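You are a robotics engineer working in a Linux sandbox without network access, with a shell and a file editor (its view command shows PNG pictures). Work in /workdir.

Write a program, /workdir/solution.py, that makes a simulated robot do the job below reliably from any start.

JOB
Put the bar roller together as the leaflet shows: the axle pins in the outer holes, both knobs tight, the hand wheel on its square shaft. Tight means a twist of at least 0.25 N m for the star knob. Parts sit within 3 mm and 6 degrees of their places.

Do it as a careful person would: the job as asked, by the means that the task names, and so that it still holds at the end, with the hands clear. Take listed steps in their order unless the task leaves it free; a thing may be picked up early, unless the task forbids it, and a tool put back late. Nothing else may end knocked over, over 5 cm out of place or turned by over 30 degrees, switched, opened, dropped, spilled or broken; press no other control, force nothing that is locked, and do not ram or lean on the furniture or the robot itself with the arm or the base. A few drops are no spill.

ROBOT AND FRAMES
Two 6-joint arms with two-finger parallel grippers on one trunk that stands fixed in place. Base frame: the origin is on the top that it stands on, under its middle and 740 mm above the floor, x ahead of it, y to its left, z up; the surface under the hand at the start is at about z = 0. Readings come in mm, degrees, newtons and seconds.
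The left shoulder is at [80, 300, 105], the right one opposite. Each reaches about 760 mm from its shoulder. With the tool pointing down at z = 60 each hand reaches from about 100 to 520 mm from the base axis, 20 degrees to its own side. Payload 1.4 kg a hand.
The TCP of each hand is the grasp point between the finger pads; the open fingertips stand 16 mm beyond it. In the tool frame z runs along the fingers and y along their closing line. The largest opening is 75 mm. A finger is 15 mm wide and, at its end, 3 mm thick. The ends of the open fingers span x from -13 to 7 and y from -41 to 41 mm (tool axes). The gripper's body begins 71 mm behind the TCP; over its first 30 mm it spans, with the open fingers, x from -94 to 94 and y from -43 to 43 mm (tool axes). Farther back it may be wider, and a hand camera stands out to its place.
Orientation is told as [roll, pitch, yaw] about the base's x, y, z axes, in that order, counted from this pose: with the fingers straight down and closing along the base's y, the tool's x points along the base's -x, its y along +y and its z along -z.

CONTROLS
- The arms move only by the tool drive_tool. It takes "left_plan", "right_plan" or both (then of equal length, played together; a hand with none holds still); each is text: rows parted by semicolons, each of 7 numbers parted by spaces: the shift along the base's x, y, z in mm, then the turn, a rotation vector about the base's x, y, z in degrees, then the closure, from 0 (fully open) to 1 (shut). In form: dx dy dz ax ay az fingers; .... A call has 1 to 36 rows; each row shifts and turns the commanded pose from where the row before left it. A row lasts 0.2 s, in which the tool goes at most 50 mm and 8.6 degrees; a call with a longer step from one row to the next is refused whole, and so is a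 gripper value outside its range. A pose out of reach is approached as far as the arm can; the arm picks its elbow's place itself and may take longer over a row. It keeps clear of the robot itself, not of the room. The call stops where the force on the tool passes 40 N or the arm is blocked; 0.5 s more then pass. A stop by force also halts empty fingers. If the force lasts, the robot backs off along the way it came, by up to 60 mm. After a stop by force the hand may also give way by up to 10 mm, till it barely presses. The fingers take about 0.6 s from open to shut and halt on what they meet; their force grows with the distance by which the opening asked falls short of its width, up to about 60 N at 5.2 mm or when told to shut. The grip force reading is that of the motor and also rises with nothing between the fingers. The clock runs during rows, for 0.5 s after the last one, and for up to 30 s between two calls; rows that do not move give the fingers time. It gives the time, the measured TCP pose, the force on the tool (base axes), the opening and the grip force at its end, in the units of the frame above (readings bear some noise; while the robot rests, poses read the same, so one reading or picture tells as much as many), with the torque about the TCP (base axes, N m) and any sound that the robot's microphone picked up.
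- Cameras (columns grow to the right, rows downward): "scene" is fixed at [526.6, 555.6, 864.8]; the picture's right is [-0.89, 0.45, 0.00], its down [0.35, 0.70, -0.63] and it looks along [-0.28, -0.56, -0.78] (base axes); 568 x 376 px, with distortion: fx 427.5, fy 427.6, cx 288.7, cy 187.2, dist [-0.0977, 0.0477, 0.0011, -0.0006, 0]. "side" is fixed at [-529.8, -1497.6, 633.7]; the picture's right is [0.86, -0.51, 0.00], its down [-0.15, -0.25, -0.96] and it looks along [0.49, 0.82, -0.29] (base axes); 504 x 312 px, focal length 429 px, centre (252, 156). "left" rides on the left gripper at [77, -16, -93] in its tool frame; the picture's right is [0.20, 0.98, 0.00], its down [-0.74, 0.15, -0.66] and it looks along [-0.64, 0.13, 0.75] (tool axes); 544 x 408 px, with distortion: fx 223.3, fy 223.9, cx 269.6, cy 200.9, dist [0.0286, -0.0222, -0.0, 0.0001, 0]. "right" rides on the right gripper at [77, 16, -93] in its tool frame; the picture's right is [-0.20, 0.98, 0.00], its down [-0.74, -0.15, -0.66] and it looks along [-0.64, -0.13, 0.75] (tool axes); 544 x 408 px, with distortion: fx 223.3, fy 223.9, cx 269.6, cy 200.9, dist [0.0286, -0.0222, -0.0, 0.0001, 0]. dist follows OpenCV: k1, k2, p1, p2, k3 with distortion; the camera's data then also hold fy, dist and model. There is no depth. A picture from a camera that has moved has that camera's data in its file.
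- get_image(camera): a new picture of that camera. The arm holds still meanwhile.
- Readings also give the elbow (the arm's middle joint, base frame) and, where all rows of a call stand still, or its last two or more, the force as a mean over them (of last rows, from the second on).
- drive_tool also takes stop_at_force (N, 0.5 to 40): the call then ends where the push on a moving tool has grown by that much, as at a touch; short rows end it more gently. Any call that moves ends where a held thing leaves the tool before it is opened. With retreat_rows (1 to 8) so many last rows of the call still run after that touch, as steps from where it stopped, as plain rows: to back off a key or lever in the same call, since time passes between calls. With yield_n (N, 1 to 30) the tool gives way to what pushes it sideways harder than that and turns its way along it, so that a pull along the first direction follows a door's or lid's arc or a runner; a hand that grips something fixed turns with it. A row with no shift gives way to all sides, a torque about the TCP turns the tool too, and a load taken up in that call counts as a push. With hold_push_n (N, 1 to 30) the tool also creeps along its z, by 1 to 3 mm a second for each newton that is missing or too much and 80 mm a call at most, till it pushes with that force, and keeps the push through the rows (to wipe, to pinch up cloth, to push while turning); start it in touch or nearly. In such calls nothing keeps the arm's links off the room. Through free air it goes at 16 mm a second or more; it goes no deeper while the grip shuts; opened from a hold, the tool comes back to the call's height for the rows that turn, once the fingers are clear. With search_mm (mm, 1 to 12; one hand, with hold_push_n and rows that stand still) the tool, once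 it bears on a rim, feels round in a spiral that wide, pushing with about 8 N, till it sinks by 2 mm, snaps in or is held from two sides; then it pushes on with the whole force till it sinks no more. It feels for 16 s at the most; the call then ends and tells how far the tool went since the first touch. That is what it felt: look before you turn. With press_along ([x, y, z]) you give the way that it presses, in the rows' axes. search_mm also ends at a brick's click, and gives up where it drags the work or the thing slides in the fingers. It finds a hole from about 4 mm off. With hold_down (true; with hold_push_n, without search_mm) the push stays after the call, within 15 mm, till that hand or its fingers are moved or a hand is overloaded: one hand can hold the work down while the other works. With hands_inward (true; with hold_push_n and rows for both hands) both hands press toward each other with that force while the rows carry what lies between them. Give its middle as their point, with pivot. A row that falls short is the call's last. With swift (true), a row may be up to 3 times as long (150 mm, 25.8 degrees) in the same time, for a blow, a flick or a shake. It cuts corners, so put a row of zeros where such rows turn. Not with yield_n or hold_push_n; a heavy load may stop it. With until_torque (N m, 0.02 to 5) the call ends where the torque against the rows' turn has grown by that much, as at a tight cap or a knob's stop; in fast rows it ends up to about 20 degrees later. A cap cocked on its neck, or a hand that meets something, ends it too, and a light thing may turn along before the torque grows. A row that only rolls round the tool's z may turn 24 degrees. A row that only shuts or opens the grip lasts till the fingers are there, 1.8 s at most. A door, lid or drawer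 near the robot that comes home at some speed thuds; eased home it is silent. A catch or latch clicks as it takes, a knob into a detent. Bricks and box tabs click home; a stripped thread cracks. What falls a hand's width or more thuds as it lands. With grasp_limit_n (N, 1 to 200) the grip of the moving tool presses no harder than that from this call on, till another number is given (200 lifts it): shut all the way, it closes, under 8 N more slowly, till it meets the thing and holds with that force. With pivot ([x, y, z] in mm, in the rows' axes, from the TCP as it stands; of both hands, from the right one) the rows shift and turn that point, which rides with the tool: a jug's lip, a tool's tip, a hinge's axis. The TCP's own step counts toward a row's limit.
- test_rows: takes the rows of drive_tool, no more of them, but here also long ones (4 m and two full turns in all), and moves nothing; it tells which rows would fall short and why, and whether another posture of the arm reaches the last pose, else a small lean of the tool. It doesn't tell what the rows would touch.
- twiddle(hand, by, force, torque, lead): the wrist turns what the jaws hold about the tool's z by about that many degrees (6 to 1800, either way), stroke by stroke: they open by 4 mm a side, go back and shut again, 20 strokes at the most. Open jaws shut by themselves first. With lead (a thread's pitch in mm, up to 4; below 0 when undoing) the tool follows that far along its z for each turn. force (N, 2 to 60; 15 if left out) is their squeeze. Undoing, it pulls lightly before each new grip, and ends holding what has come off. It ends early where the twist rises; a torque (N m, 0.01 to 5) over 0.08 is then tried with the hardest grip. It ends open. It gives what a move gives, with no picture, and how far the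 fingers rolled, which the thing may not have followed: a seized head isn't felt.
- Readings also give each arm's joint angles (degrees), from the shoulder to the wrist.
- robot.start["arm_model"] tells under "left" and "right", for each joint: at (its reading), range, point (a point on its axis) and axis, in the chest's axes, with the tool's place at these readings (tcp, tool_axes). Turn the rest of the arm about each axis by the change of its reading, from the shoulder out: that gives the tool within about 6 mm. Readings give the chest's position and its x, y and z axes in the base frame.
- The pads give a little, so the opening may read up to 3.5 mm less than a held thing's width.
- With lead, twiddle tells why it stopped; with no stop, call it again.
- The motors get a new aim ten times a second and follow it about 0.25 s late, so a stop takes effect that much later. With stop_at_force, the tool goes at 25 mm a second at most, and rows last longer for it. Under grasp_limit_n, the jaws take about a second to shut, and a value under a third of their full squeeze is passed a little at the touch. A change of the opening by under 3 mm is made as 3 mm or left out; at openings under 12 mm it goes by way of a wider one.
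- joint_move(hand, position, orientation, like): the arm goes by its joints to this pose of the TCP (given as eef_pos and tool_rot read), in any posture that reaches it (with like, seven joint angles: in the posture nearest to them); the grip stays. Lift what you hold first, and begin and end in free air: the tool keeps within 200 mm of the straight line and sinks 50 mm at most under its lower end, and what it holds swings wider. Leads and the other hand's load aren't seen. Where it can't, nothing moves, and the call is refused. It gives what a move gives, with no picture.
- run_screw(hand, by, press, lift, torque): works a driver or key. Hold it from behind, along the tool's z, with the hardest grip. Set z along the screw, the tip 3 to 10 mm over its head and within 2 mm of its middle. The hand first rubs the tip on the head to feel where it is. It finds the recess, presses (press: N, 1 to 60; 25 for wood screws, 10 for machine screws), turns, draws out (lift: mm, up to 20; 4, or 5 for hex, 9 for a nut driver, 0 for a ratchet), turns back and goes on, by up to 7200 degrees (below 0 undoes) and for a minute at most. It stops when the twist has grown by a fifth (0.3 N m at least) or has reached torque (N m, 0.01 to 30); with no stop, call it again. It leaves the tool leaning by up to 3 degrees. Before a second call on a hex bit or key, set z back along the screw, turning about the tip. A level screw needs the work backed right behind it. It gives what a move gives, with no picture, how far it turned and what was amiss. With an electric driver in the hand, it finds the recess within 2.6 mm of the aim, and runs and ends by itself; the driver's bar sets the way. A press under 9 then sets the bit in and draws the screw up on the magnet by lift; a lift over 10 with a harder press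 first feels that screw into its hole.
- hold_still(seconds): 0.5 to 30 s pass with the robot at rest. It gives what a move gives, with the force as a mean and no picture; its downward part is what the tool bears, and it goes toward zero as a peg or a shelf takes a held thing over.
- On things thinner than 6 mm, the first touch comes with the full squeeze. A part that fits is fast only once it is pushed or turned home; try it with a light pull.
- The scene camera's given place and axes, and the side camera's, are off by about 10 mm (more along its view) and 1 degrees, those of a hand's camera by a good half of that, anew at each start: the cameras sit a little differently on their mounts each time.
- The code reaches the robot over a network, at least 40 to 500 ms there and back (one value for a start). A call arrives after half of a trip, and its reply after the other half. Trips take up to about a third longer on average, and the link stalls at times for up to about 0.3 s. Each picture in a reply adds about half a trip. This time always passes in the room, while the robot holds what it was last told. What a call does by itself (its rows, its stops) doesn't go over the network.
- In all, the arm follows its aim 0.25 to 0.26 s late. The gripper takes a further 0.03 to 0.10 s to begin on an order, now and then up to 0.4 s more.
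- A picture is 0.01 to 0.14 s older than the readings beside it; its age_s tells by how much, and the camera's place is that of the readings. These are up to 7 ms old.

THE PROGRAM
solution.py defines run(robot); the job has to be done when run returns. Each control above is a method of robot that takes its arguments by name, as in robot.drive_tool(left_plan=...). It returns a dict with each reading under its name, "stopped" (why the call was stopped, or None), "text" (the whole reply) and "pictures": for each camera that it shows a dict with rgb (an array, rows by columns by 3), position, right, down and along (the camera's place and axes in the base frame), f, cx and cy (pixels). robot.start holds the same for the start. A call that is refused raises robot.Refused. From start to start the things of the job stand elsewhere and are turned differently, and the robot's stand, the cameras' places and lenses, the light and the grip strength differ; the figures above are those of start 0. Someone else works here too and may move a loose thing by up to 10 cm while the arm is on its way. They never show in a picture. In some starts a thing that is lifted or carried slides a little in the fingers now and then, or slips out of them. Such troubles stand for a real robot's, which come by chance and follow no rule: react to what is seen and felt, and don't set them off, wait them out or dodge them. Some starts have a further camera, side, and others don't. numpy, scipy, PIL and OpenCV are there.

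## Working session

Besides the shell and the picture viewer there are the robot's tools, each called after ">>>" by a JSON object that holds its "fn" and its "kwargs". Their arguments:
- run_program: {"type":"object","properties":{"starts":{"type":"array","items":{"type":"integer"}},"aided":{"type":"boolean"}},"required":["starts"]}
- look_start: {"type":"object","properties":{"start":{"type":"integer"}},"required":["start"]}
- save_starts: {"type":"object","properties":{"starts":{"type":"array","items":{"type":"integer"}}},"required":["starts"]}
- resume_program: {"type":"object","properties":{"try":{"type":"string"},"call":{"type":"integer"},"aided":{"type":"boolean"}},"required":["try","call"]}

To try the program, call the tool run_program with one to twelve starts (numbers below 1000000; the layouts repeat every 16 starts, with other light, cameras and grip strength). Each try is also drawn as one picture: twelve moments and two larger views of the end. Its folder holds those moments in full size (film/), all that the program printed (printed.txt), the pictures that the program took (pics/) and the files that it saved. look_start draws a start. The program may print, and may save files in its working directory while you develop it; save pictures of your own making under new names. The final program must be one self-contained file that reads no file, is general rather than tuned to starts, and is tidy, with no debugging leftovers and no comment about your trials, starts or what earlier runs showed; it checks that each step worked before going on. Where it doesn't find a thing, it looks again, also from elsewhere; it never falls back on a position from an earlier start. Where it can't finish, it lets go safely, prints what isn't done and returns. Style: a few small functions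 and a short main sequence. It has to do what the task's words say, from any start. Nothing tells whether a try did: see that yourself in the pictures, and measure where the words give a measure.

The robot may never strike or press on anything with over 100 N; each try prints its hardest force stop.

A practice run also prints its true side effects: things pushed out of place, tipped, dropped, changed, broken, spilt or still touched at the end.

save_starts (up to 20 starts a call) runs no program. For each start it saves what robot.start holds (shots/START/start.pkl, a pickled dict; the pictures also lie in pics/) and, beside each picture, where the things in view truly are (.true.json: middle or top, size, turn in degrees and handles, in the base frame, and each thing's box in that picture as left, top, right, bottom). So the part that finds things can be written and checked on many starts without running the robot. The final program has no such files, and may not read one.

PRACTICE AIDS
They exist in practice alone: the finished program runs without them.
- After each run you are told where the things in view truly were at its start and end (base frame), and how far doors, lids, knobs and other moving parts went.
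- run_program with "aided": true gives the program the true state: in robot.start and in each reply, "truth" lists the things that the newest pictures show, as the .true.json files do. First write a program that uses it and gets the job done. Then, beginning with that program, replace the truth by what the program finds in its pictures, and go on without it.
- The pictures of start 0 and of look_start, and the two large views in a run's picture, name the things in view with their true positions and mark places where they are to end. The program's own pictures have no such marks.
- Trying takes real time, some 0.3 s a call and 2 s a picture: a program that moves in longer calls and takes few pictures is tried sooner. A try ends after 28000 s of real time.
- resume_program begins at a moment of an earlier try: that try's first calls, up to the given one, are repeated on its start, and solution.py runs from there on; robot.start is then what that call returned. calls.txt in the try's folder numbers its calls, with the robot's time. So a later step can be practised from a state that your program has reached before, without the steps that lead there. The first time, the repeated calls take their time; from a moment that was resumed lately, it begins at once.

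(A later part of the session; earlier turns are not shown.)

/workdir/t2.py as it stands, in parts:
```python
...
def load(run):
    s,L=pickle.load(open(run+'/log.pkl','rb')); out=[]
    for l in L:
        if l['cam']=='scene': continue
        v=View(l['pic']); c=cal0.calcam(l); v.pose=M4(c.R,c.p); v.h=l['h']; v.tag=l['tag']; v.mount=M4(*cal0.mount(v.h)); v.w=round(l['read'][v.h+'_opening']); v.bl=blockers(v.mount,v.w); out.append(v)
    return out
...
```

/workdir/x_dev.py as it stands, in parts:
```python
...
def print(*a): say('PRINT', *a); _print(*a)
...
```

```bash
cd /workdir && cat src/b_shapes.py src/c_view.py
```

```text
# ---------------------------------------------------------------- shapes

RED, YELLOW, BLUE, GREY, WOOD, DARK, WHITE = range(7)
ANY, HOLE = 0, 1


def circle(r, z, n=16, at=(0, 0)):
    a = (np.arange(n) + 0.5) * 2 * np.pi / n
    return np.c_[at[0] + r * np.cos(a), at[1] + r * np.sin(a), np.full(n, z)]


class Shape:
    """Convex solids, for occlusion and clearance, and edge samples, for fitting.

    An edge sample holds a point, its tangent, a radius and a kind. With a radius it stands for
    the outline of a round bar, on the side given by the radius' sign.
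    """

    def __init__(self):
        self.solids, self.holes, self.edges = [], [], np.zeros((0, 8))

    def solid(self, corners, colour):
        corners = np.array(corners, float)
        planes = np.unique(ConvexHull(corners).equations.round(5), axis=0)
        self.solids.append((corners, planes, colour))
        return self

    def line(self, corners, radius=0, step=3.0):
        corners = np.array(corners, float)
        for a, b in zip(corners, corners[1:]):
            n = max(1, int(norm(b - a) / step + 0.37))
            points = a + (np.arange(n)[:, None] + 0.5) / n * (b - a)
            for r in {radius, -radius}:
                self.edges = np.r_[self.edges, np.c_[points, np.tile([*unit(b - a), r, ANY], (n, 1))]]
        return self

    def ring(self, r, z, at=(0, 0), radius=0, kind=ANY):
        points = circle(r, z, max(20, int(2.1 * r + 0.37)), at)
        tangents = unit(np.cross(Z, points - [*at, z]))
        for side in {radius, -radius}:
            self.edges = np.r_[self.edges, np.c_[points, tangents, np.tile([side, kind], (len(points), 1))]]
        return self

    def hole(self, r, z, at=(0, 0)):
        self.holes.append((r, z, at))
        return self.ring(r, z, at, kind=HOLE)

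    def bar(self, r, z0, z1, colour, at=(0, 0), rims=(0, 1)):
        for k in rims:
            self.ring(r, (z0, z1)[k], at)
        self.line([[*at, z0], [*at, z1]], radius=r, step=2.0)
        return self.solid(np.r_[circle(r, z0, at=at), circle(r, z1, at=at)], colour)

    def box(self, x0, x1, y0, y1, z0, z1, colour, rims=(0, 1), step=4.0):
        outline = [(x0, y0), (x1, y0), (x1, y1), (x0, y1), (x0, y0)]
        for k in rims:
            self.line([(*p, (z0, z1)[k]) for p in outline], step=step)
        for p in outline[:4] if 0 in rims else ():
            self.line([(*p, z0), (*p, z1)], step=step)
        return self.solid([(*p, z) for p in outline[:4] for z in (z0, z1)], colour)

    @cached_property
    def skin(self):
        """Points all over the surface, at most about 8 mm apart."""
        points = [corners for corners, _, _ in self.solids]
        for corners, _, _ in self.solids:
            for a, b, c in corners[ConvexHull(corners).simplices]:
                n = int(max(norm(b - a), norm(c - a), norm(c - b)) / 7) + 1
                i, j = np.triu_indices(n + 1)
                points.append(a + np.outer(i, b - c) / n + np.outer(j, c - a) / n)
        points = np.concatenate(points)
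        return points[np.unique(np.rint(points / 6), axis=0, return_index=True)[1]]

    def holds(self, points, grow, colour=None):
        """Which points (own frame) lie in a solid (of that colour), grown by so much."""
        return np.any([(points @ p[:, :3].T + p[:, 3]).max(-1) < grow
                       for _, p, c in self.solids if colour in (None, c)], 0)

    def hides(self, points, eye, grow):
        """Which points (own frame) lie behind a solid, grown by so much, as seen from eye."""
        hidden = np.zeros(len(points), bool)
        for _, planes, _ in self.solids:
            height = points @ planes[:, :3].T + planes[:, 3] - grow
            climb = (eye - points) @ planes[:, :3].T
            t = -height / np.where(np.abs(climb) < 1e-9, 1e-9, climb)
            enter, leave = np.where(climb < 0, t, 0).max(1), np.where(climb < 0, 1, t).min(1)
            hidden |= np.maximum(enter, 0) < np.minimum(leave, 1)
        return hidden

    def outline(self, eye):
        """Points, tangents and kinds of the edge samples that are in sight from eye."""
        points, tangents, r, kind = self.edges[:, :3], self.edges[:, 3:6], self.edges[:, 6:7], self.edges[:, 7]
        across = np.cross(tangents, eye - points)
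        ratio = np.clip(np.abs(r) / (norm(across, axis=1, keepdims=True) + 1e-9), 0, 1)
        points = points + r * np.sqrt(1 - ratio ** 2) * unit(across) \
            + np.abs(r) * ratio * unit(np.cross(across, tangents))
        seen = ~self.hides(points, eye, -0.25)
        return points[seen], tangents[seen], kind[seen]


PIN_HOLES, DRIVE_HOLE, STUDS = [(0, 66), (0, -66)], (52, 0), [(56, 76), (56, -76)]


def square(half, z):
    return circle(half * 2 ** 0.5, z, 4)[[0, 1, 2, 3, 0]]


def base_shape():
    shape = Shape().box(-26.1, 78.1, -96.1, 96.1, 11, 28, BLUE, rims=(1,)).box(-30, 82, -125, 125, 1.2, 11, BLUE)
    for at in (*PIN_HOLES, (0, 40), (0, -40), DRIVE_HOLE):
        shape.hole(6.3, 28, at)
    for at in STUDS:
        shape.bar(8.9, 28, 60, GREY, at).bar(3.9, 60, 74, GREY, at, rims=()).ring(2.9, 75.6, at)
    return shape


def pin_shape():
    shape = Shape().bar(5.95, 2.5, 65.5, GREY, rims=(0,)).ring(4.2, 68).ring(4.2, 0)
    return shape.solid(np.r_[circle(4.2, 0), circle(5.9, 2.5), circle(5.9, 65.5), circle(4.2, 68)], GREY)


def spool(shape, z, colour):
    return shape.bar(21.9, z, z + 6, colour).bar(19.4, z + 8, z + 22, colour).bar(21.9, z + 24, z + 30, colour) \
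        .solid(np.r_[circle(19.4, z + 6), circle(19.4, z + 24)], colour)


def drive_shape():
    shape = spool(Shape().bar(5.9, 1.5, 15, GREY, rims=(0,)), 15, YELLOW).bar(7.45, 45, 81, GREY)
    shape.box(-4.8, 4.8, -4.8, 4.8, 81, 98, GREY, rims=(0,), step=1.5).line(square(3.5, 101), step=1.2)
    return shape.solid(np.r_[square(4.8, 98), square(3.5, 101)], GREY)


def cover_shape():
    shape = Shape().box(-18, 72, -94, 94, 0, 8, GREY, rims=(1,)).box(8.4, 21.4, -20.5, 20.5, 8, 29.5, DARK, step=2.5)
    for at in (*PIN_HOLES, (0, 40), (0, -40)):
        shape.hole(6.75, 8, at)
    return shape.hole(8.25, 8, DRIVE_HOLE).hole(4.7, 8, STUDS[0]).hole(4.7, 8, STUDS[1])


def knob_shape():
    a = rad(np.arange(-24, 337, 6))
    star = (16.95 + 2.2 * np.cos(5 * a))[:, None] * np.c_[np.cos(a), np.sin(a), 0 * a]
    shape = Shape().bar(9.5, 0, 10.4, YELLOW, rims=(0,)).line(star + 22 * Z).line(star + 10.4 * Z)
    for k in range(0, 60, 12):
        shape.solid([p + z * Z for p in (*star[k:k + 9], 0 * Z) for z in (10.4, 22)], RED)
    return shape.solid(np.r_[circle(14.7, 10.4), circle(14.7, 22)], RED)


def wheel_shape():
    shape = Shape().ring(58, 18, radius=6.45).bar(14, 0, 22, YELLOW).line(square(5.4, 22), step=1.5)
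    section = circle(1, 0, 8)[:, [0, 2, 1]]
    for k in range(4):
        ends = carry(turn(2, k * np.pi / 2), [(0, 14, 13.2), (0, 52, 17.5)])
        shape.line(ends, radius=4, step=2)
        shape.solid((ends[:, None] + carry(turn(2, k * np.pi / 2), 4 * section)).reshape(-1, 3), YELLOW)
    for k in range(20):
        ends = [carry(turn(2, (k + j) * np.pi / 10), 6.3 * section + [58, 0, 18]) for j in (0, 1)]
        shape.solid(np.concatenate(ends), YELLOW)
    return shape


def leaflet_shape():
    sheet = [(0, -210, 2), (0, 210, 2), (149, 210, 261), (149, -210, 261)]
    shape = Shape().line(sheet + sheet[:1], step=8).box(20, 36, -165, -105, 40, 48, YELLOW, rims=())
    for colour, profile in ((WHITE, [(0, 0), (0, 2), (50, 89), (50, 0)]),
                            (GREY, [(50, 0), (50, 89), (149, 261), (193, 0)])):
        shape.solid([(x, y, z) for x, z in profile for y in (-210, 210)], colour)
    return shape


@cache
def gripper_shape(opening):
    """The gripper in the tool frame."""
    profile = [(14.7, -5.5, 2.45, 2), (7, -12.3, 4.05, 2), (-1, -19, 5.5, 2), (-10, -25, 6.8, 3),
               (-25, -35.4, 12.6, 8), (-42, -52, 19.8, 18), (-58, -100, 29, 38), (-72, -100, 29, 38)]
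    shape = Shape().box(-96, 8, -45, 45, -92, -66, DARK, rims=())
    for side in (1, -1):
        inner = side * opening / 2
        levels = [[(5.75, inner + side * thick, z), (far, inner, z), (5.75, inner, z), (far, inner + side * flare, z)]
                  for z, far, thick, flare in profile]
        shape.line([level[0] for level in levels[:6]], step=1.5).line([level[1] for level in levels[:5]], step=1.5)
        shape.line([levels[0][k] for k in (1, 2, 0)], step=0.7)
        for low, high in zip(levels, levels[1:]):
            shape.solid(low + high, DARK)
    return shape


CAMERA = Shape().bar(16, -122, -88, DARK, (80, 18)).box(0, 68, -8, 24, -128, -100, DARK)
SHAPES = {"base": base_shape(), "leaflet": leaflet_shape(), "pin": pin_shape(), "cover": cover_shape(),
          "block": Shape().box(-90, 90, -30, 30, 0, 22, WOOD, rims=(1,)).hole(7, 22, (45, 0)),
          "idle roller": spool(Shape(), 0, GREY).hole(6.4, 30), "drive roller": drive_shape(),
          "knob": knob_shape(), "wheel": wheel_shape()}


# ---------------------------------------------------------------- pictures

class View:
    """One picture with its lens. Poses given to its methods are in the camera's frame.

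    A blocker is a shape that may hide things, its pose, and the margin to leave round it.
    """

    def __init__(self, picture):
        self.arm = self.q = self.gripper = None
        self.rgb = np.asarray(picture["rgb"])
        self.size = np.array(self.rgb.shape[1::-1])
        self.focal = np.array([picture["f"], picture.get("fy", picture["f"])])
        self.middle = np.array([picture["cx"], picture["cy"]])
        self.dist = np.array(picture.get("dist", np.zeros(5)), float)
        self.told = shift(*picture["position"])
        axes = np.array([picture["right"], picture["down"], picture["along"]]).T
        self.told[:3, :3] = Rotation.from_matrix(axes).as_matrix()

    @cached_property
    def light(self):
        return cv2.GaussianBlur((self.rgb.astype(np.float32) / 255) ** 2.2, (0, 0), 0.6)

    @cached_property
    def grain(self):
        """Strength and doubled angle of the edge at each pixel, as a 2-vector."""
        tone = np.log(cv2.GaussianBlur(self.light, (0, 0), 0.8) + 0.01)
        tone = 2.5 * tone - 1.5 * tone.mean(2, keepdims=True)
        gy, gx = np.gradient(tone, axis=(0, 1))
        doubled = np.dstack([(gx * gx - gy * gy).mean(2), (2 * gx * gy).mean(2)])
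        return doubled / ((gx * gx + gy * gy).mean(2, keepdims=True) + 0.06 ** 2)

    @cached_property
    def tone(self):
        """Log brightness, and the log ratios of red and of blue to green."""
        r, g, b = np.moveaxis(np.log(cv2.GaussianBlur(self.rgb.astype(np.float32), (0, 0), 1) + 4), 2, 0)
        return np.dstack([(r + g + b) / 3, r - g, b - g])

    @cached_property
    def colours(self):
        """How much each pixel is of each colour, judged against the table's tone in this camera."""
        bright, red, blue = np.moveaxis(self.tone - self.arm.table_tone, 2, 0)
        over = lambda value, low, high: np.clip((value - low) / (high - low), 0, 1)
        grey = over(blue - red, 0.1, 0.2) * over(blue - red, 0.75, 0.55)
        dark = over(cv2.morphologyEx(bright, cv2.MORPH_BLACKHAT, np.ones((25, 25))), 0.3, 0.7)
        return np.float32([over(red + 0.4 * blue, 0.2, 0.4), over(-blue - red, 0.15, 0.35), over(blue - red, 0.5, 0.75),
                          grey, over(red - blue, 0.05, 0.15) * over(red - blue, 0.55, 0.4), dark,
                          over(blue - red, 0.05, 0.13)])

    def shadow(self, blockers):
        """1 where the picture is free of the blockers, else 0."""
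        free = np.ones(self.rgb.shape[:2], np.uint8)
        for shape, pose, _ in blockers:
            for corners, _, _ in shape.solids:
                spots = carry(pose, corners)
                if (spots[:, 2] > 5).sum() > 2:
                    cv2.fillConvexPoly(free, cv2.convexHull(self.pixels(spots[spots[:, 2] > 5]).astype(np.int32)), 0)
        return cv2.erode(free, np.ones((5, 5))).astype(np.float32)

    def pixels(self, points):
        k1, k2, p1, p2, k3 = self.dist
        x, y = np.moveaxis(points[..., :2] / np.maximum(points[..., 2:], 1), -1, 0)
        r2 = np.minimum(x * x + y * y, 3)
        gain = 1 + r2 * (k1 + r2 * (k2 + r2 * k3))
        return np.stack([x * gain + 2 * p1 * x * y + p2 * r2, y * gain + 2 * p2 * x * y + p1 * r2], -1) \
            * self.focal + self.middle

    def inside(self, pixels, border=4):
        return ((pixels > border) & (pixels < self.size - 1 - border)).all(-1)

    def samples(self, shape, pose, blockers):
        """The shape's edge samples in sight: points, pixels, normals, and for holes which side is out."""
        points, tangents, kind = shape.outline(inv(pose)[:3, 3])
        spots = carry(pose, points)
        seen = self.inside(self.pixels(spots)) & (spots[:, 2] > 20)
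        for other, place, grow in blockers:
            seen[seen] = ~other.hides(carry(inv(place), spots[seen]), inv(place)[:3, 3], grow)
        points, tangents, pixels = points[seen], tangents[seen], self.pixels(spots[seen])
        along = unit(self.pixels(carry(pose, points + 0.1 * tangents)) - pixels)
        normals = np.c_[along[:, 1], -along[:, 0]]
        outward = self.pixels(carry(pose, points + 0.1 * np.cross(tangents, Z))) - pixels
        return points, pixels, normals, np.sign((outward * normals).sum(1)) * (kind[seen] == HOLE)

    def steps(self, pixels, normals, outward, reach):
        """Offsets and strengths of the steps in colour met along each normal."""
        s = np.arange(-reach - 3, reach + 3.1, 0.5)
        profile = 0
        for k in (-1, 0, 1):
            grid = (pixels + k * normals[:, ::-1] * [1, -1])[:, None] + s[:, None] * normals[:, None]
            profile = profile + lookup(self.light, grid, cv2.BORDER_REPLICATE) / 3
        slope = gaussian_filter1d(profile, 1.2, axis=1, order=1, mode="nearest")
        chroma = slope - slope.sum(2, keepdims=True) * profile / (profile.sum(2, keepdims=True) + 1e-4)
        step = np.where(outward[:, None], slope.mean(2) * outward[:, None],
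                        np.hypot(slope.mean(2), 1.5 * norm(chroma, axis=2)))
        before, top, after = step[:, :-2], step[:, 1:-1], step[:, 2:]
        peak = (top > before) & (top >= after) & (np.abs(s[1:-1]) <= reach)
        offsets = s[1:-1] + 0.25 * (before - after) / np.minimum(before - 2 * top + after, -1e-9)
        contrast = top / (profile.mean(2)[:, 1:-1] + 0.004) ** 0.6
        return offsets, np.where(peak, np.clip((contrast - 0.008) / 0.03, 0, 1) + np.clip(contrast, 0, 0.3), 0)

    def rough(self, points, normals, pose, doubt):
        """Of the poses that the doubt allows, the one that lays most samples along edges."""
        points, (nx, ny) = points[::len(points) // 100 + 1], normals[::len(points) // 100 + 1].T
        doubled = np.c_[nx * nx - ny * ny, 2 * nx * ny]
        moves = slopes(lambda d: self.pixels(carry(pose @ pose_of(d), points)).ravel(), np.zeros(6))[1]
        metric, prior = moves.T @ moves / len(points), inv(doubt)
        scatter = np.sqrt(np.trace(metric @ doubt))
        tries, scope = np.zeros((1, 6)), 2 * doubt
        for blur in (6, 4, 3, 2, 1.3):
            if blur > scatter:
                continue
            count = 1000 if len(tries) > 1 else int(np.clip(100 * scatter ** 2 / blur, 500, 8000))
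            tries = np.r_[tries, tries[dice.integers(len(tries), size=count)]
                          + dice.normal(size=(count, 6)) @ np.linalg.cholesky(scope).T]
            turned = points @ Rotation.from_rotvec(tries[:, 3:]).as_matrix().transpose(0, 2, 1)
            grain = lookup(cv2.GaussianBlur(self.grain, (0, 0), blur) * np.hypot(1, blur / 1.5),
                           self.pixels(carry(pose, turned + tries[:, None, :3])))
            score = (grain * doubled).sum(2).mean(1) - 0.006 * ((tries @ prior) * tries).sum(1)
            tries, scope = tries[np.argsort(-score)[:25]], inv(prior + metric / (0.7 * blur) ** 2)
        return pose @ pose_of(tries[0])

    def fit(self, shape, expected, doubt, blockers=()):
        """Fits a shape's edges, given its expected pose and the covariance of that (own frame).

        Returns a Fit, or None if too little of the shape is in sight.
        """
        prior, pose = inv(doubt), expected
        for reach, widths in ((0, ()), (5, (2.5, 1.8, 1.3, 1)), (3, (1.2, 0.8, 0.6, 0.6))):
            points, pixels, normals, outward = self.samples(shape, pose, blockers)
            if len(points) < 12:
                return None
            if not reach:
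                pose = self.rough(points, normals, pose, doubt)
                continue
            offsets, strength = self.steps(pixels, normals, outward, reach)
            across = lambda p: ((self.pixels(carry(p, points)) - pixels) * normals).sum(1)
            jacobian = slopes(lambda d: across(pose @ pose_of(d)), np.zeros(6))[1]
            for width in np.repeat(widths, 2):
                miss = offsets - across(pose)[:, None]
                pull = strength * np.exp(-0.5 * (miss / width) ** 2)
                weight, miss = np.minimum(pull.max(1), 1), miss[np.arange(len(points)), pull.argmax(1)]
                information = jacobian.T @ (weight[:, None] * jacobian)
                gradient = jacobian.T @ (weight * miss) - prior @ step_of(inv(expected) @ pose)
                pose = pose @ pose_of(np.linalg.solve(information + prior, gradient))
        away = step_of(inv(expected) @ pose)
        return Fit(pose, information, prior @ away, np.sqrt(away @ prior @ away), weight.mean(), len(points))


# A fitted pose, the picture's information on it and pull away from the expected pose, how many
# deviations lie between the two, the share of edge samples that agree, and their number.
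Fit = namedtuple("Fit", "pose information pull surprise support count")


def lookup(image, pixels, border=cv2.BORDER_CONSTANT):
    return cv2.remap(image, np.clip(pixels, -99, 9999).astype(np.float32), None, cv2.INTER_LINEAR, borderMode=border)
```

```bash
cd /workdir && cat src/d_belief.py src/f_find.py; cat x_dev.py; cat mk.sh lg.sh
```

```text
# ---------------------------------------------------------------- what is known

FIT_ERROR = spread(0.12, 0.12, 0.12, 0.06, 0.06, 0.06)


class Belief:
    """The arms' errors and the things' poses as one Gaussian, in blocks of six numbers."""

    def __init__(self):
        self.mean, self.cov = np.zeros(0), np.zeros((0, 0))

    def block(self, doubt):
        self.mean, self.cov = np.r_[self.mean, np.zeros(6)], block_diag(self.cov, doubt)
        return slice(len(self.mean) - 6, len(self.mean))

    def fade(self, block, keep, doubt):
        """Keeps only a share of what is known of a block."""
        self.mean[block] *= keep
        self.cov[block] *= keep
        self.cov[:, block] *= keep
        self.cov[block, block] += (1 - keep ** 2) * doubt

    def doubt(self, pose):
        """Covariance of a pose that is a function of the state, in its own frame."""
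        back = inv(pose(self.mean))
        jacobian = slopes(lambda x: step_of(back @ pose(x)), self.mean)[1]
        return jacobian @ self.cov @ jacobian.T + FIT_ERROR

    def learn(self, pose, fit):
        """Takes in a fit of a pose that is a function of the state (iterated Kalman update)."""
        back, state = inv(fit.pose), self.mean
        for _ in range(2):
            miss, jacobian = slopes(lambda x: step_of(back @ pose(x)), state)
            doubt = jacobian @ self.cov @ jacobian.T + FIT_ERROR
            gain = self.cov @ jacobian.T @ inv(np.eye(6) + fit.information @ doubt)
            state = self.mean + gain @ (fit.pull - fit.information @ (miss + jacobian @ (self.mean - state)))
        cov = self.cov - gain @ fit.information @ jacobian @ self.cov
        self.mean, self.cov = state, (cov + cov.T) / 2


class Thing:
    """A thing whose pose is known relative to the table, to another thing or to a hand."""

    def __init__(self, belief, kind):
        self.belief, self.kind, self.shape = belief, kind, SHAPES.get(kind)
        self.block, self.known, self.home = belief.block(np.zeros((6, 6))), False, False
        self.parent = self.pivot = self.offset = None

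    def put(self, pose, doubt, parent=None, pivot=None):
        """Sets the pose anew; the doubt is in the parent's axes, about the pivot or the thing's origin."""
        self.pivot = shift(*(pose[:3, 3] if pivot is None else pivot))
        self.parent, self.offset, self.known = parent, inv(self.pivot) @ pose, True
        self.belief.fade(self.block, 0, doubt)

    def lose(self):
        """Leaves only the last pose, as a hint."""
        self.put(self.pose(), np.zeros((6, 6)))
        self.known = self.home = False

    def pose(self, state=None):
        state = self.belief.mean if state is None else state
        own = self.pivot @ pose_of(state[self.block]) @ self.offset
        return self.parent.pose(state) @ own if self.parent else own


# ---------------------------------------------------------------- finding things

CELL = 2.5
GRID = np.stack(np.meshgrid(np.arange(-40, 720, CELL), np.arange(-660, 560, CELL), 0, indexing="ij"),
                -1)[:, :, 0].astype(np.float32)
ON_TABLE = spread(5, 5, 0.1, 0.1, 0.1, 5)
ON_SIDE = turn(1, np.pi / 2)

# For each kind, the ways it may rest: the pose, the yaws to try, and the slices (height, colour)
# by which it is recognised.
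RESTS = {
    "base": [(np.eye(4), range(0, 360, 5), [(24, BLUE)])],
    "leaflet": [(np.eye(4), range(-45, 46, 3), [(4, WHITE), (44, YELLOW)])],
    "block": [(np.eye(4), range(0, 360, 5), [(18, WOOD)])],
    "cover": [(np.eye(4), range(0, 360, 4), [(7, GREY)])],
    "wheel": [(np.eye(4), range(0, 90, 5), [(18, YELLOW)])],
    "knob": [(np.eye(4), range(0, 72, 12), [(18, RED)])],
    "idle roller": [(np.eye(4), [0], [(27, GREY)]), (shift(-15, 0, 22) @ ON_SIDE, range(0, 180, 12), [(22, GREY)])],
    "drive roller": [(np.eye(4), [0], [(27, YELLOW), (70, GREY)]),
                     (shift(-30, 0, 22) @ ON_SIDE, range(0, 360, 8), [(22, YELLOW), (22, GREY)])],
    "pin": [(shift(-34, 0, 6) @ ON_SIDE, range(0, 180, 6), [(6, GREY)])],
}


def overhead(sights, z, colour):
    """A map of the level z: how much of that colour the pictures see at each place, and how well."""
    total = weight = 0
    for view, back, free in sights:
        spots = (GRID + np.float32([0, 0, z])) @ back[:3, :3].T + back[:3, 3]
        pixels, reach = view.pixels(spots), np.sqrt((spots * spots).sum(2))
        steep = np.clip((-back[:3, 2] @ back[:3, 3] - z) / reach - 0.3, 0, 1)
        seen = lookup(free, pixels) * steep * (300 / reach) ** 2 * (spots[..., 2] > 0.5 * reach)
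        total, weight = total + seen * lookup(view.colours[colour], pixels), weight + seen
    return total / (weight + 0.02)


def stencil(shape, rest, z, colour):
    """Weights that sum a map to 1 where it shows the shape's slice, and to 0 where it is even."""
    size = int((np.abs(carry(rest, shape.skin)[:, :2]).max() * 1.15 + 15) / CELL)
    span = np.arange(-size, size + 1) * CELL
    points = carry(inv(rest), np.stack(np.meshgrid(span, span, z, indexing="ij"), -1)[:, :, 0])
    inner = shape.holds(points, 0.5, colour)
    outer = shape.holds(points, 12, colour) & ~shape.holds(points, 3)
    if colour == DARK:
        outer = inner = np.zeros_like(inner)
        for r, _, at in shape.holes:
            gap = norm(points[..., :2] - at, axis=2) - r
            inner, outer = inner | (gap < -1), outer | (np.abs(gap - 6) < 3)
    return np.float32(inner / inner.sum() - outer / outer.sum())


def candidates(kind, sights, count):
    """The best few poses of a thing by its colours, best first, each with its score."""
    shape, found = SHAPES[kind], []
    for rest, yaws, slices in RESTS[kind]:
        if shape.holes and lean_of(rest) < 1:
            slices = slices + [(shape.holes[0][1], DARK)]
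        pairs = [(overhead(sights, z, colour), stencil(shape, rest, z, colour)) for z, colour in slices]
        size = len(pairs[0][1])
        for yaw in yaws:
            spin = cv2.getRotationMatrix2D((size // 2, size // 2), yaw, 1)
            score = np.mean([cv2.filter2D(level, -1, cv2.warpAffine(weights, spin, (size, size)))
                             for level, weights in pairs], 0)
            for _ in range(count):
                _, best, _, (j, i) = cv2.minMaxLoc(score)
                found.append((best, shift(*GRID[i, j]) @ turn(2, rad(yaw)) @ rest))
                cv2.circle(score, (j, i), 12, 0, -1)
    kept = []
    for score, pose in sorted(found, key=lambda f: -f[0]):
        if all(norm(step_of(inv(other) @ pose) * [1, 1, 1, 20, 20, 20]) > 30 for _, other in kept):
            kept.append((score, pose))
    return kept[:count]


class Bench:
    """The two arms and the things before them."""

    def __init__(self, robot):
        self.belief = Belief()
        self.arms = [Arm(robot, self.belief, hand) for hand in ("left", "right")]
        self.things = [Thing(self.belief, kind) for kind in (
            "base", "leaflet", "wheel", "cover", "block", "drive roller", "knob", "knob",
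            "idle roller", "idle roller", "pin", "pin")]
        self.base = self.things[0]

    def all(self, kind):
        return [thing for thing in self.things if thing.kind == kind]

    def sight(self, view, thing, state=None):
        """A thing's pose in the frame of a picture's camera; with no thing, the table's."""
        back = inv(view.arm.pose(state, view.q) @ view.arm.lens(state))
        return back @ thing.pose(state) if thing else back

    def blockers(self, view, but):
        return [(view.gripper, inv(view.arm.lens()), 2)] + [
            (thing.shape, self.sight(view, thing), 0.5) for thing in self.things if thing.known and thing is not but]

    def fit(self, view, thing):
        view.arm.note(view.q)
        doubt = self.belief.doubt(lambda x: self.sight(view, thing, x))
        return view.fit(thing.shape, self.sight(view, thing), doubt, self.blockers(view, thing))

    def measure(self, view, thing):
        """Refines a thing's pose from a picture; tells whether the picture shows it there."""
        fit = self.fit(view, thing)
        seen = fit is not None and fit.support > 0.42 + 0.03 * max(fit.surprise - 3, 0)
        if seen:
            self.belief.learn(lambda x: self.sight(view, thing, x), fit)
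        return seen

    def best_views(self, thing, views):
        """The pictures that show much of a thing, the best first."""
        worth = []
        for view in views:
            pose = self.sight(view, thing)
            share = len(view.samples(thing.shape, pose, self.blockers(view, thing))[0]) / len(thing.shape.edges)
            worth.append(share / norm(pose[:3, 3]) if share > 0.15 else 0)
        return [views[k] for k in np.argsort(worth)[::-1] if worth[k]]

    def find(self, thing, views, doubt=ON_TABLE):
        """Searches the pictures for a thing on the table; tells whether it was found."""
        thing.known, ranking = False, []
        sights = [(v, np.float32(self.sight(v, None)), v.shadow(self.blockers(v, thing))) for v in views]
        for score, pose in candidates(thing.kind, sights, 5):
            thing.put(pose, doubt)
            fits = [self.fit(view, thing) for view in self.best_views(thing, views)[:3]]
            ranking.append((score, np.mean([fit.support if fit else 0 for fit in fits] or [0]), pose))
        score, support, pose = max(ranking, key=lambda r: r[0] + r[1])
        thing.put(pose, doubt)
        thing.known = sum(self.measure(view, thing) for view in self.best_views(thing, views)[:12]) > 0
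        return thing.known

# ---- development harness (not part of the final program)
import pickle, time, traceback, sys, copy
np.set_printoptions(precision=1, suppress=True, linewidth=200)
D6 = np.array([1, 1, 1, 57.3, 57.3, 57.3])
class Dev:
    n = 0; lines = []; fits = []; views = {}; bench = None; t = 0; calls = []; part = None; glides = []
def say(*a):
    Dev.lines.append(f'[{Dev.n} {Dev.t:.0f}s] ' + ' '.join(str(x) for x in a))
class Rec:
    def __init__(s, robot): s._r = robot; s.start = robot.start; s.Refused = robot.Refused
    def __getattr__(s, name):
        f = getattr(s._r, name)
        def call(**kw):
            r = f(**kw); Dev.n += 1; Dev.t = r.get('time', Dev.t)
            odd = [l for l in r['text'].split('\n') if ':' not in l or any(w in l for w in ('reach', 'body', 'stop', 'sound', 'short', 'heard', 'turned', 'roll'))]
            if odd and name not in ('get_image', 'test_rows'): say('!!', name, odd)
            Dev.calls.append((Dev.n, name, kw, {k: v for k, v in r.items() if k != 'pictures'}))
            return r
        return call
def _wrap(owner, name, after, before=None):
    f = getattr(owner, name) if isinstance(owner, type) else owner[name]
    def g(*a, **k):
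        if before: before(*a, **k)
        r = f(*a, **k)
        if after: after(r, *a, **k)
        return r
    if isinstance(owner, type): setattr(owner, name, g)
    else: owner[name] = g
def _view(v, arm, picture):
    v.n = Dev.n; Dev.views[v.n] = ({k: x for k, x in picture.items() if k != 'rgb'}, arm.hand, arm.opening, arm.table_tone)
_wrap(Arm, 'view', _view)
NAMES = {'wheel': 'hand wheel', 'cover': 'cover plate', 'block': 'axle block', 'knob': 'star knob', 'pin': 'axle pin'}
def _true(b, t):
    T = [x for x in (Dev.calls[-1][3].get('truth') or []) if x['name'] == NAMES.get(t.kind, t.kind)]
    if not T: return ''
    p = t.pose()[:2, 3]; x = min(T, key=lambda x: norm(p - x['centre'][:2]))
    return 'TRUE %d %d z%d t%d y%d' % (*x['centre'][:2], x['foot_top_z'][0], x['tilt'], x['yaw'])
_wrap(globals(), 'pick', None, lambda b, p, *a: setattr(Dev, 'part', p.part))
def _rel(b, t):
    if t.parent in b.arms: return 'H%s B%s' % (step_of(inv(t.parent.pose()) @ t.pose() @ DOWN) * D6, step_of(inv(b.base.pose()) @ t.pose()) * D6)
    return ('B%s' % (step_of(inv(b.base.pose()) @ t.pose()) * D6)) if t.parent is b.base else str(step_of(t.pose()) * D6)
_fit0 = Bench.fit
def _fit(b, view, t):
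    e = b.sight(view, t); f = _fit0(b, view, t); Dev.last = (e, f); return f
Bench.fit = _fit
def _measure(r, b, view, t, *a, **k):
    e, f = Dev.last
    Dev.fits.append((view.n, t.kind, e, f and f.pose, b.sight(view, t), r, [(o.kind, b.sight(view, o)) for o in b.things if o.known and o is not t], inv(view.arm.lens())))
    if view.n == Dev.n and (f or r) and (not r or t.parent in b.arms or (t is not b.base and t.parent is not b.base) or t is Dev.part): say('  ', t.kind, 'ok' if r else 'NO', f and '%.2f/%.1f/%d' % (f.support, f.surprise, f.count), _rel(b, t) if t is not b.base else '', _true(b, t))
_wrap(Bench, 'measure', _measure)
_wrap(Bench, 'find', lambda r, b, t, *a, **k: say('find', t.kind, r, t.known and _rel(b, t)))
def _glide0(arm, *a, **k): Dev.q0, Dev.lead0 = arm.q, np.array([arm.sag, arm.drag])
def _glide(r, arm, goal, *a, **k):
    Dev.glides.append((Dev.n, arm.hand, arm.load and arm.load.kind, k.get('learn', 1), r, Dev.q0, arm.joints(goal), arm.aim, arm.q, Dev.lead0))
    say('   glide', (arm.pose() - goal)[:3, 3], (step_of(inv(goal) @ arm.pose()) * D6)[3:], 'F', arm.reply[arm.hand + '_contact_force'], 'L' if k.get('learn', 1) else '')
_wrap(Arm, 'glide', _glide, _glide0)
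_wrap(Arm, 'grip', lambda r, arm, o, **k: say('grip', arm.hand, o, '->', arm.opening, arm.reply[arm.hand + '_finger_force']))
_wrap(globals(), 'travel', lambda r, b, arm, goal, *a: say('travel', arm.hand, np.degrees(goal), arm.pose()[:3, 3]))
_wrap(globals(), 'choose', lambda p, *a, **k: say('plan', p.part.kind, '%s %.1f tilt %.0f' % (p.arm.hand, p.cost, lean_of(DOWN @ p.grasp)), '' if p.stroke else 'RELAY %s' % (step_of(p.seat) * D6)))
_print = print
def print(*a): say('PRINT', *a); _print(*a)
def _check(b, *a):
    Dev.bench = b; say('STEP', *a)
    r = b.arms[0].robot
    for arm in b.arms: arm.robot = None; arm.reply = {k: x for k, x in arm.reply.items() if k != 'pictures'}
    state = dict(belief=vars(b.belief), arms=[{k: (b.things.index(x) if k in ('load', 'task') and x else x) for k, x in vars(arm).items() if k not in ('belief', 'chain')} for arm in b.arms], chains=[vars(a.chain) for a in b.arms],
                 things=[{k: ((b.things + b.arms).index(x) if k == 'parent' and x else x) for k, x in vars(t).items() if k not in ('belief', 'shape')} for t in b.things])
    pickle.dump(state, open(f'ck{Dev.n}.pkl', 'wb'))
    for arm in b.arms: arm.robot = r
_wrap(globals(), 'persist', None, lambda b, f, *a: _check(b, *a))
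_wrap(globals(), 'stand_down', None, lambda b: _check(b, 'TROUBLE'))
_wrap(Arm, 'permits', lambda r, arm, t: r or say('refused', arm.hand, t[1][:3, 3]))
def restore(robot):
    import base64, zlib
    st = pickle.loads(zlib.decompress(base64.b64decode(CK[1]))); b = Bench.__new__(Bench); b.belief = Belief()
    b.arms = [Arm.__new__(Arm) for _ in st['arms']]; b.things = [Thing.__new__(Thing) for _ in st['things']]; b.base = b.things[0]
    vars(b.belief).update(st['belief'])
    for a, d, c in zip(b.arms, st['arms'], st['chains']):
        vars(a).update(d); a.belief = b.belief; a.robot = robot; a.chain = Chain.__new__(Chain); vars(a.chain).update(c); a.load, a.task = [None if d[k] is None else b.things[d[k]] for k in ('load', 'task')]
    for t, d in zip(b.things, st['things']):
        vars(t).update(d); t.belief = b.belief; t.shape = SHAPES[t.kind]; t.parent = None if d['parent'] is None else (b.things + b.arms)[d['parent']]
    Dev.n = CK[0]; Dev.bench = b
    return b
_run = run
def run(robot):
    t0 = time.process_time()
    try: globals().get('experiment', _run)(Rec(robot))
    except BaseException:
        say(traceback.format_exc()); print(traceback.format_exc().strip().split("\n")[-1])
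    if Dev.bench: _check(Dev.bench, 'END')
    print('calls', Dev.n, 'sim %.0f s' % Dev.t, 'cpu %.0f s' % (time.process_time() - t0))
    open('log.txt', 'w').write('\n'.join(Dev.lines) + '\n')
    pickle.dump(Dev.glides, open('glides.pkl', 'wb'))
    pickle.dump((Dev.views, Dev.fits, Dev.calls), open('log.pkl', 'wb'))
#!/bin/bash
# mk.sh TRY CALL : builds solution.py with x_exp.py and the checkpoint embedded
cd /workdir; python3 -c "
import base64,zlib
open('x_ck.py','w').write('CK=(%s,%r)\n'%($2,base64.b64encode(zlib.compress(open('runs/$1/ck$2.pkl','rb').read()))))"
python3 build.py x_dev.py x_ck.py ${3:-x_exp.py}
#!/bin/bash
# lg.sh try from to [grep -v pattern]
awk -v a=$2 -v b=$3 '{n=substr($1,2)+0; if (substr($1,1,1)=="[" && n>=a && n<=b) print}' runs/$1/log.txt | grep -v -E "${4:-zzzz}" | sed -E 's/^\[([0-9]+) [0-9]+s\]/\1/; s/ +/ /g; s/\[ /[/g; s/ \]/]/g; s/-0\. /0 /g; s/\. / /g' | cut -c1-${W:-190}
```

```bash
cd /workdir && ls runs/021_start1 | head -30; ./lg.sh 021_start1 152 999 refused | cut -c1-220 | head -120
```

```text
calls.txt
ck204.pkl
ck208.pkl
ck40.pkl
film
film.png
glides.pkl
log.pkl
log.txt
pics
printed.txt
solution.py
170 plan knob right 4.5 tilt 10 RELAY [250 20 0 0 0 -15.]
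171 grip right 51 -> 50.4 0.2
172 travel right [116.9 -13 134.1 65.7 97.4 -34.6] [38.5 -169.8 68.8]
173 knob ok 0.83/1.0/91 [37.5 -165.1 0 0 0 1.6] TRUE 44 -167 z0 t0 y-71
174 glide [1.6 -5.1 12.6] [-0.5 0.3 0.1] F [-1.1, 1.3, 20.9] L
175 glide [1.6 -5.1 12.2] [-0.7 0.6 0.] F [-2.5, 1.0, 21.4] L
176 glide [1.7 -4.8 11.4] [-1.1 1.1 0.] F [-4.0, 2.1, 25.4] L
177 glide [2.9 -6.1 10.1] [-1.3 1.4 -0.1] F [-5.9, 2.9, 27.5] L
178 glide [2.5 -6.5 9.7] [-1.4 1.9 -0.2] F [-3.8, 4.0, 27.9] L
179 glide [2.8 -6.3 10.3] [-0.4 0.5 0.] F [-6.7, 2.7, 19.0] L
180 glide [1.9 -0.9 5.1] [0.2 0.5 -0.2] F [2.2, 5.3, 6.4] L
181 base NO 0.33/0.7/70 
181 knob ok 0.85/7.3/86 [37.8 -165.5 0 0 0 1.6] TRUE 44 -167 z0 t0 y-71
182 !! drive_tool ["right hand out of reach, approached as far as the arm can: row 1 (row 1: the arm would meet the robot's body; short by 8.0 mm and 1.0 degrees)"]
182 glide [0.5 1.8 17.8] [0.3 0.5 -0.4] F [-0.5, -1.8, 2.3] L
183 !! drive_tool ["right hand out of reach, approached as far as the arm can: row 1 (row 1: the arm would meet the robot's body; short by 12.0 mm and 1.0 degrees)"]
183 glide [0.6 1.9 17.8] [0.3 0.5 -0.4] F [-1.6, -0.9, 2.4] L
184 !! drive_tool ["right hand out of reach, approached as far as the arm can: row 1 (row 1: the arm would meet the robot's body; short by 10.0 mm and 1.0 degrees)"]
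184 glide [0.6 1.9 17.8] [0.3 0.5 -0.4] F [-0.8, -1.0, 2.3] L
185 !! drive_tool ["right hand out of reach, approached as far as the arm can: row 1 (row 1: the arm would meet the robot's body; short by 10.0 mm and 1.0 degrees)"]
185 glide [0.6 1.9 17.8] [0.3 0.5 -0.4] F [-0.8, -1.0, 2.8] L
186 !! drive_tool ["right hand out of reach, approached as far as the arm can: row 1 (row 1: the arm would meet the robot's body; short by 11.0 mm and 1.0 degrees)"]
186 glide [0.6 1.8 17.7] [0.3 0.5 -0.4] F [-0.9, -1.3, 2.5] L
187 !! drive_tool ["right hand out of reach, approached as far as the arm can: row 1 (row 1: the arm would meet the robot's body; short by 11.0 mm and 1.0 degrees)"]
187 glide [0.6 1.8 17.7] [0.3 0.5 -0.4] F [-1.8, -0.6, 1.8] L
188 !! drive_tool ["right hand out of reach, approached as far as the arm can: row 1 (row 1: the arm would meet the robot's body; short by 9.0 mm and 1.0 degrees)"]
188 glide [0.6 1.8 17.7] [0.3 0.5 -0.4] F [-0.5, -1.5, 2.3] L
189 !! drive_tool ["right hand out of reach, approached as far as the arm can: row 1 (row 1: the arm would meet the robot's body; short by 11.0 mm and 1.0 degrees)"]
189 glide [0.7 1.8 17.7] [0.3 0.5 -0.4] F [-0.9, -0.4, 2.0] L
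190 knob NO 0.23/2.1/86 [37.9 -165.6 0 0 0 1.6] TRUE 44 -167 z0 t0 y-71
191 knob ok 0.75/5.1/86 [37.6 -165.4 0 0 0 1.6] TRUE 44 -167 z0 t0 y-71
192 !! drive_tool ["right hand out of reach, approached as far as the arm can: row 1 (row 1: the arm would meet the robot's body; short by 11.0 mm and 1.0 degrees)"]
192 glide [2 -0.4 16.1] [0 0.9 -0.4] F [-0.7, 0.2, 2.9] L
193 !! drive_tool ["right hand out of reach, approached as far as the arm can: row 1 (row 1: the arm would meet the robot's body; short by 11.0 mm and 1.0 degrees)"]
193 glide [2 -0.4 16.1] [0 0.9 -0.4] F [0.2, -0.8, 2.3] L
194 !! drive_tool ["right hand out of reach, approached as far as the arm can: row 1 (row 1: the arm would meet the robot's body; short by 11.0 mm and 1.0 degrees)"]
194 glide [2 -0.4 16.] [0 0.9 -0.4] F [-1.4, 0.6, 2.0] L
195 !! drive_tool ["right hand out of reach, approached as far as the arm can: row 1 (row 1: the arm would meet the robot's body; short by 10.0 mm and 1.0 degrees)"]
195 glide [2 -0.4 16.] [0 0.9 -0.4] F [-1.1, -0.9, 2.2] L
196 !! drive_tool ["right hand out of reach, approached as far as the arm can: row 1 (row 1: the arm would meet the robot's body; short by 11.0 mm and 1.0 degrees)"]
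196 glide [2 -0.4 16.] [0 0.9 -0.4] F [-2.4, -0.8, 2.2] L
197 !! drive_tool ["right hand out of reach, approached as far as the arm can: row 1 (row 1: the arm would meet the robot's body; short by 11.0 mm and 1.0 degrees)"]
197 glide [2 -0.3 16.] [0 0.9 -0.4] F [-0.7, 1.1, 1.2] L
198 !! drive_tool ["right hand out of reach, approached as far as the arm can: row 1 (row 1: the arm would meet the robot's body; short by 13.0 mm and 1.0 degrees)"]
198 glide [2 -0.3 16.] [0 0.9 -0.4] F [-0.4, -0.3, 2.0] L
199 !! drive_tool ["right hand out of reach, approached as far as the arm can: row 1 (row 1: the arm would meet the robot's body; short by 12.0 mm and 1.0 degrees)"]
199 glide [2 -0.3 16.] [0 0.9 -0.4] F [-0.7, -0.8, 3.0] L
200 grip right 0 -> 34.6 57.1
201 knob ok 0.82/1.8/71 H[-8.8 1 34.1 -15.1 -3.5 149.3] B[-171.4 12.1 -0.2 -0.3 0.5 1.3] TRUE 44 -167 z0 t0 y-71
202 !! drive_tool ["right hand out of reach, approached as far as the arm can: row 2 (row 2: the arm would meet the robot's body; short by 10.0 mm and 2.0 degrees)"]
202 glide [0 -0.1 -19.5] [0 0 -0.1] F [-2.4, -0.3, 10.8] L
203 knob ok 0.82/2.0/71 H[-9 1.1 34 -15.2 -3.5 149.2] B[-171.4 11.8 -0.4 -0.4 0.6 1.3] TRUE 44 -167 z0 t0 y-71
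204 !! drive_tool ['stops so far: 1, the hardest at 40 N', 'stopped in row 20 (right hand): the force on the tool passed its limit at 40 N (the readings are from after the stop); the command
204 PRINT the arm met something on its way
204 STEP TROUBLE
205 !! drive_tool ['stops so far: 1, the hardest at 40 N']
205 travel left [0 -30 110 80 90 0.] [203 301.2 186.]
206 !! joint_move ['stops so far: 1, the hardest at 40 N']
207 !! drive_tool ['stops so far: 1, the hardest at 40 N']
207 glide [-1.7 -0.1 -21.5] [1.1 1.1 -0.7] F [-2.7, 1.7, 20.8] L
208 !! drive_tool ['stops so far: 2, the hardest at 42 N', 'stopped in row 14 (right hand): the force on the tool passed its limit at 42 N (the readings are from after the stop); the command
208 Traceback (most recent call last):
208 PRINT <run_path>.Trouble: the knob slipped out of the fingers
208 STEP END
208 PRINT calls 208 sim 167 s cpu 36 s
```

View /workdir/runs/021_start1/film.png

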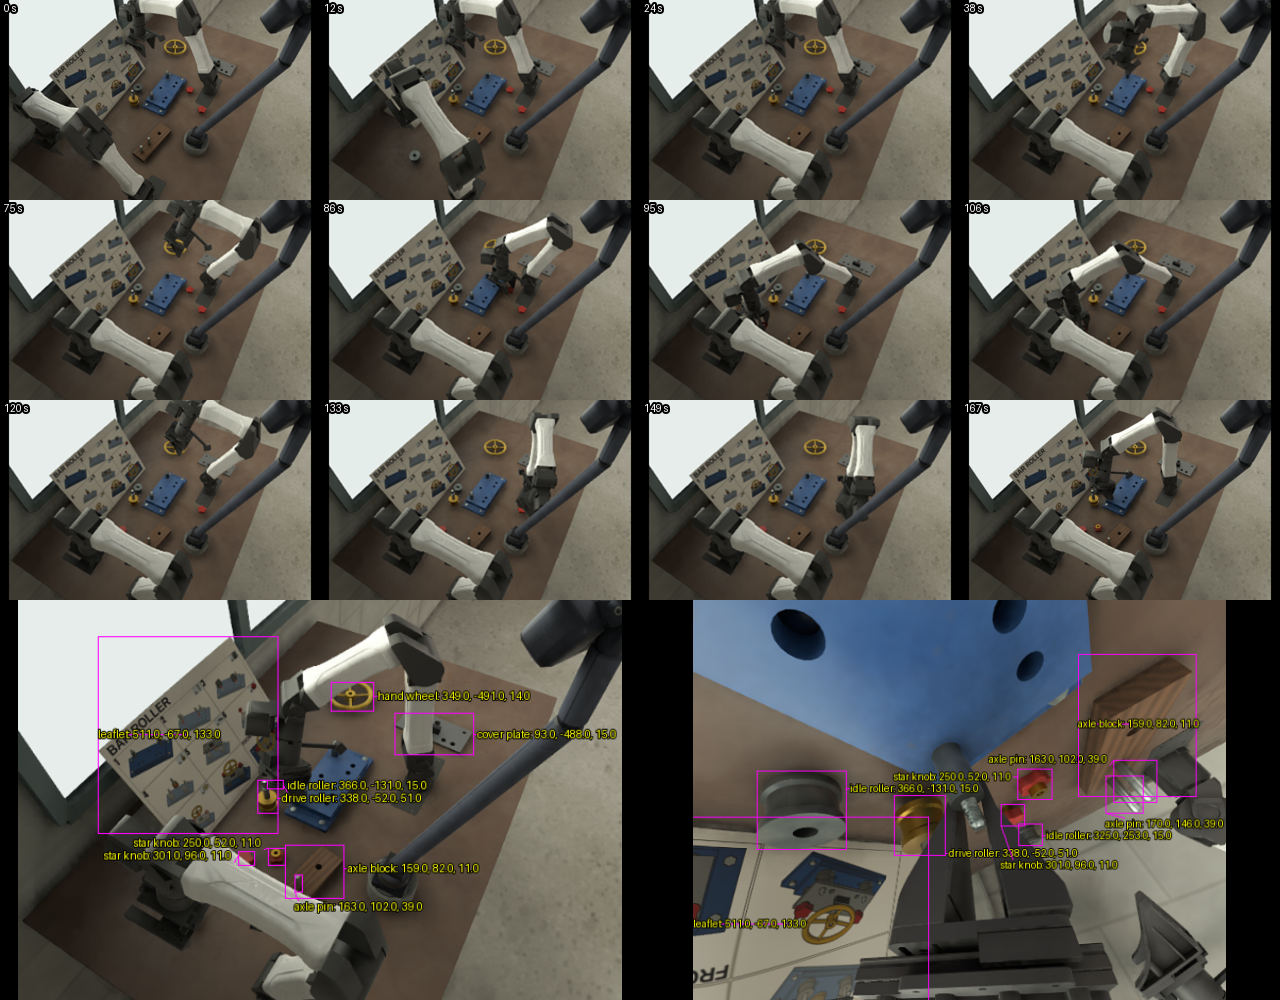

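```bash
cd /workdir && cat runs/021_start1/printed.txt | tail -30; python3 -c "
import pickle,numpy as np
v,f,c=pickle.load(open('runs/021_start1/log.pkl','rb'))
for n,name,kw,r in c:
    if n in (172,174,179,180,182,200,202,204,207,208): print(n,name,r.get('right_eef_pos'),r.get('right_joint angles'),r.get('right_contact_force'),r.get('right_opening'))
print([r['text'] for n,name,kw,r in c if n==204][0])
"
```

```text
the arm met something on its way
<run_path>.Trouble: the knob slipped out of the fingers
calls 208 sim 167 s cpu 36 s
172 drive_tool [39.6, -160.2, 71.2] [116.9, -15.5, 0.0, 132.5, 69.1, 97.1, -34.2] [-0.1, -0.2, 10.7] 50.4
174 drive_tool [39.9, -160.3, 70.3] [116.9, -14.2, 0.0, 132.0, 69.4, 97.2, -34.3] [-1.1, 1.3, 20.9] 50.4
179 drive_tool [41.1, -161.5, 68.0] [116.9, -14.5, 0.0, 132.8, 69.0, 97.3, -34.3] [-6.7, 2.7, 19.0] 50.8
180 drive_tool [40.2, -156.0, 62.8] [116.9, -13.2, 0.0, 133.1, 67.1, 97.9, -34.6] [2.2, 5.3, 6.4] 50.0
182 drive_tool [41.1, -157.0, 38.9] [116.8, -10.8, 0.0, 137.1, 61.3, 98.0, -34.6] [-0.5, -1.8, 2.3] 50.4
200 drive_tool [41.6, -157.5, 38.5] [116.8, -10.7, 0.0, 137.3, 61.3, 97.9, -34.6] [-2.2, -0.5, 3.4] 34.6
202 drive_tool [41.6, -157.6, 38.2] [116.8, -10.7, 0.0, 137.3, 61.2, 97.9, -34.6] [-2.4, -0.3, 10.8] 34.6
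204 drive_tool [232.8, 0.0, 38.7] [69.5, 27.0, 0.0, 92.6, 65.5, 96.2, -62.6] [0.2, 2.2, 2.3] 34.3
207 drive_tool [231.0, 0.1, 36.3] [70.5, 26.7, 0.0, 94.0, 64.1, 97.6, -62.4] [-2.7, 1.7, 20.8] 34.3
208 drive_tool [278.6, -84.7, 55.1] [35.5, 5.5, 0.0, 115.7, 45.1, 66.5, -26.3] [-3.6, -0.6, -0.1] 11.9
time: 159.4
left_eef_pos: [219.8, 300.6, 193.4]
left_tool_rot: [0.2, -19.5, -0.4]
left_contact_force: [0.5, 0.9, -0.3]
left_torque: [-0.02, 0.01, -0.04]
left_opening: 74.9
left_finger_force: 0.0
left_joint angles: [-0.1, -29.6, 0.0, 110.0, 80.1, 90.0, -0.5]
left_elbow: [-50.9, 299.9, 334.0]
right_eef_pos: [232.8, 0.0, 38.7]
right_tool_rot: [1.7, 7.9, 132.5]
right_contact_force: [0.2, 2.2, 2.3]
right_torque: [-0.05, -0.02, -0.03]
right_opening: 34.3
right_finger_force: 56.6
right_joint angles: [69.5, 27.0, 0.0, 92.6, 65.5, 96.2, -62.6]
right_elbow: [109.1, -169.0, 340.1]
right joints allow a turn about the tool's z of: [190.0, -50.0]
chest position: [-0.1, -0.1, 104.8]
chest axes: [[1.0, 0.0, 0.0], [0.0, 1.0, 0.0], [0.0, 0.0, 1.0]]
stops so far: 1, the hardest at 40 N
stopped in row 20 (right hand): the force on the tool passed its limit at 40 N (the readings are from after the stop); the commanded pose is now the measured one
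```

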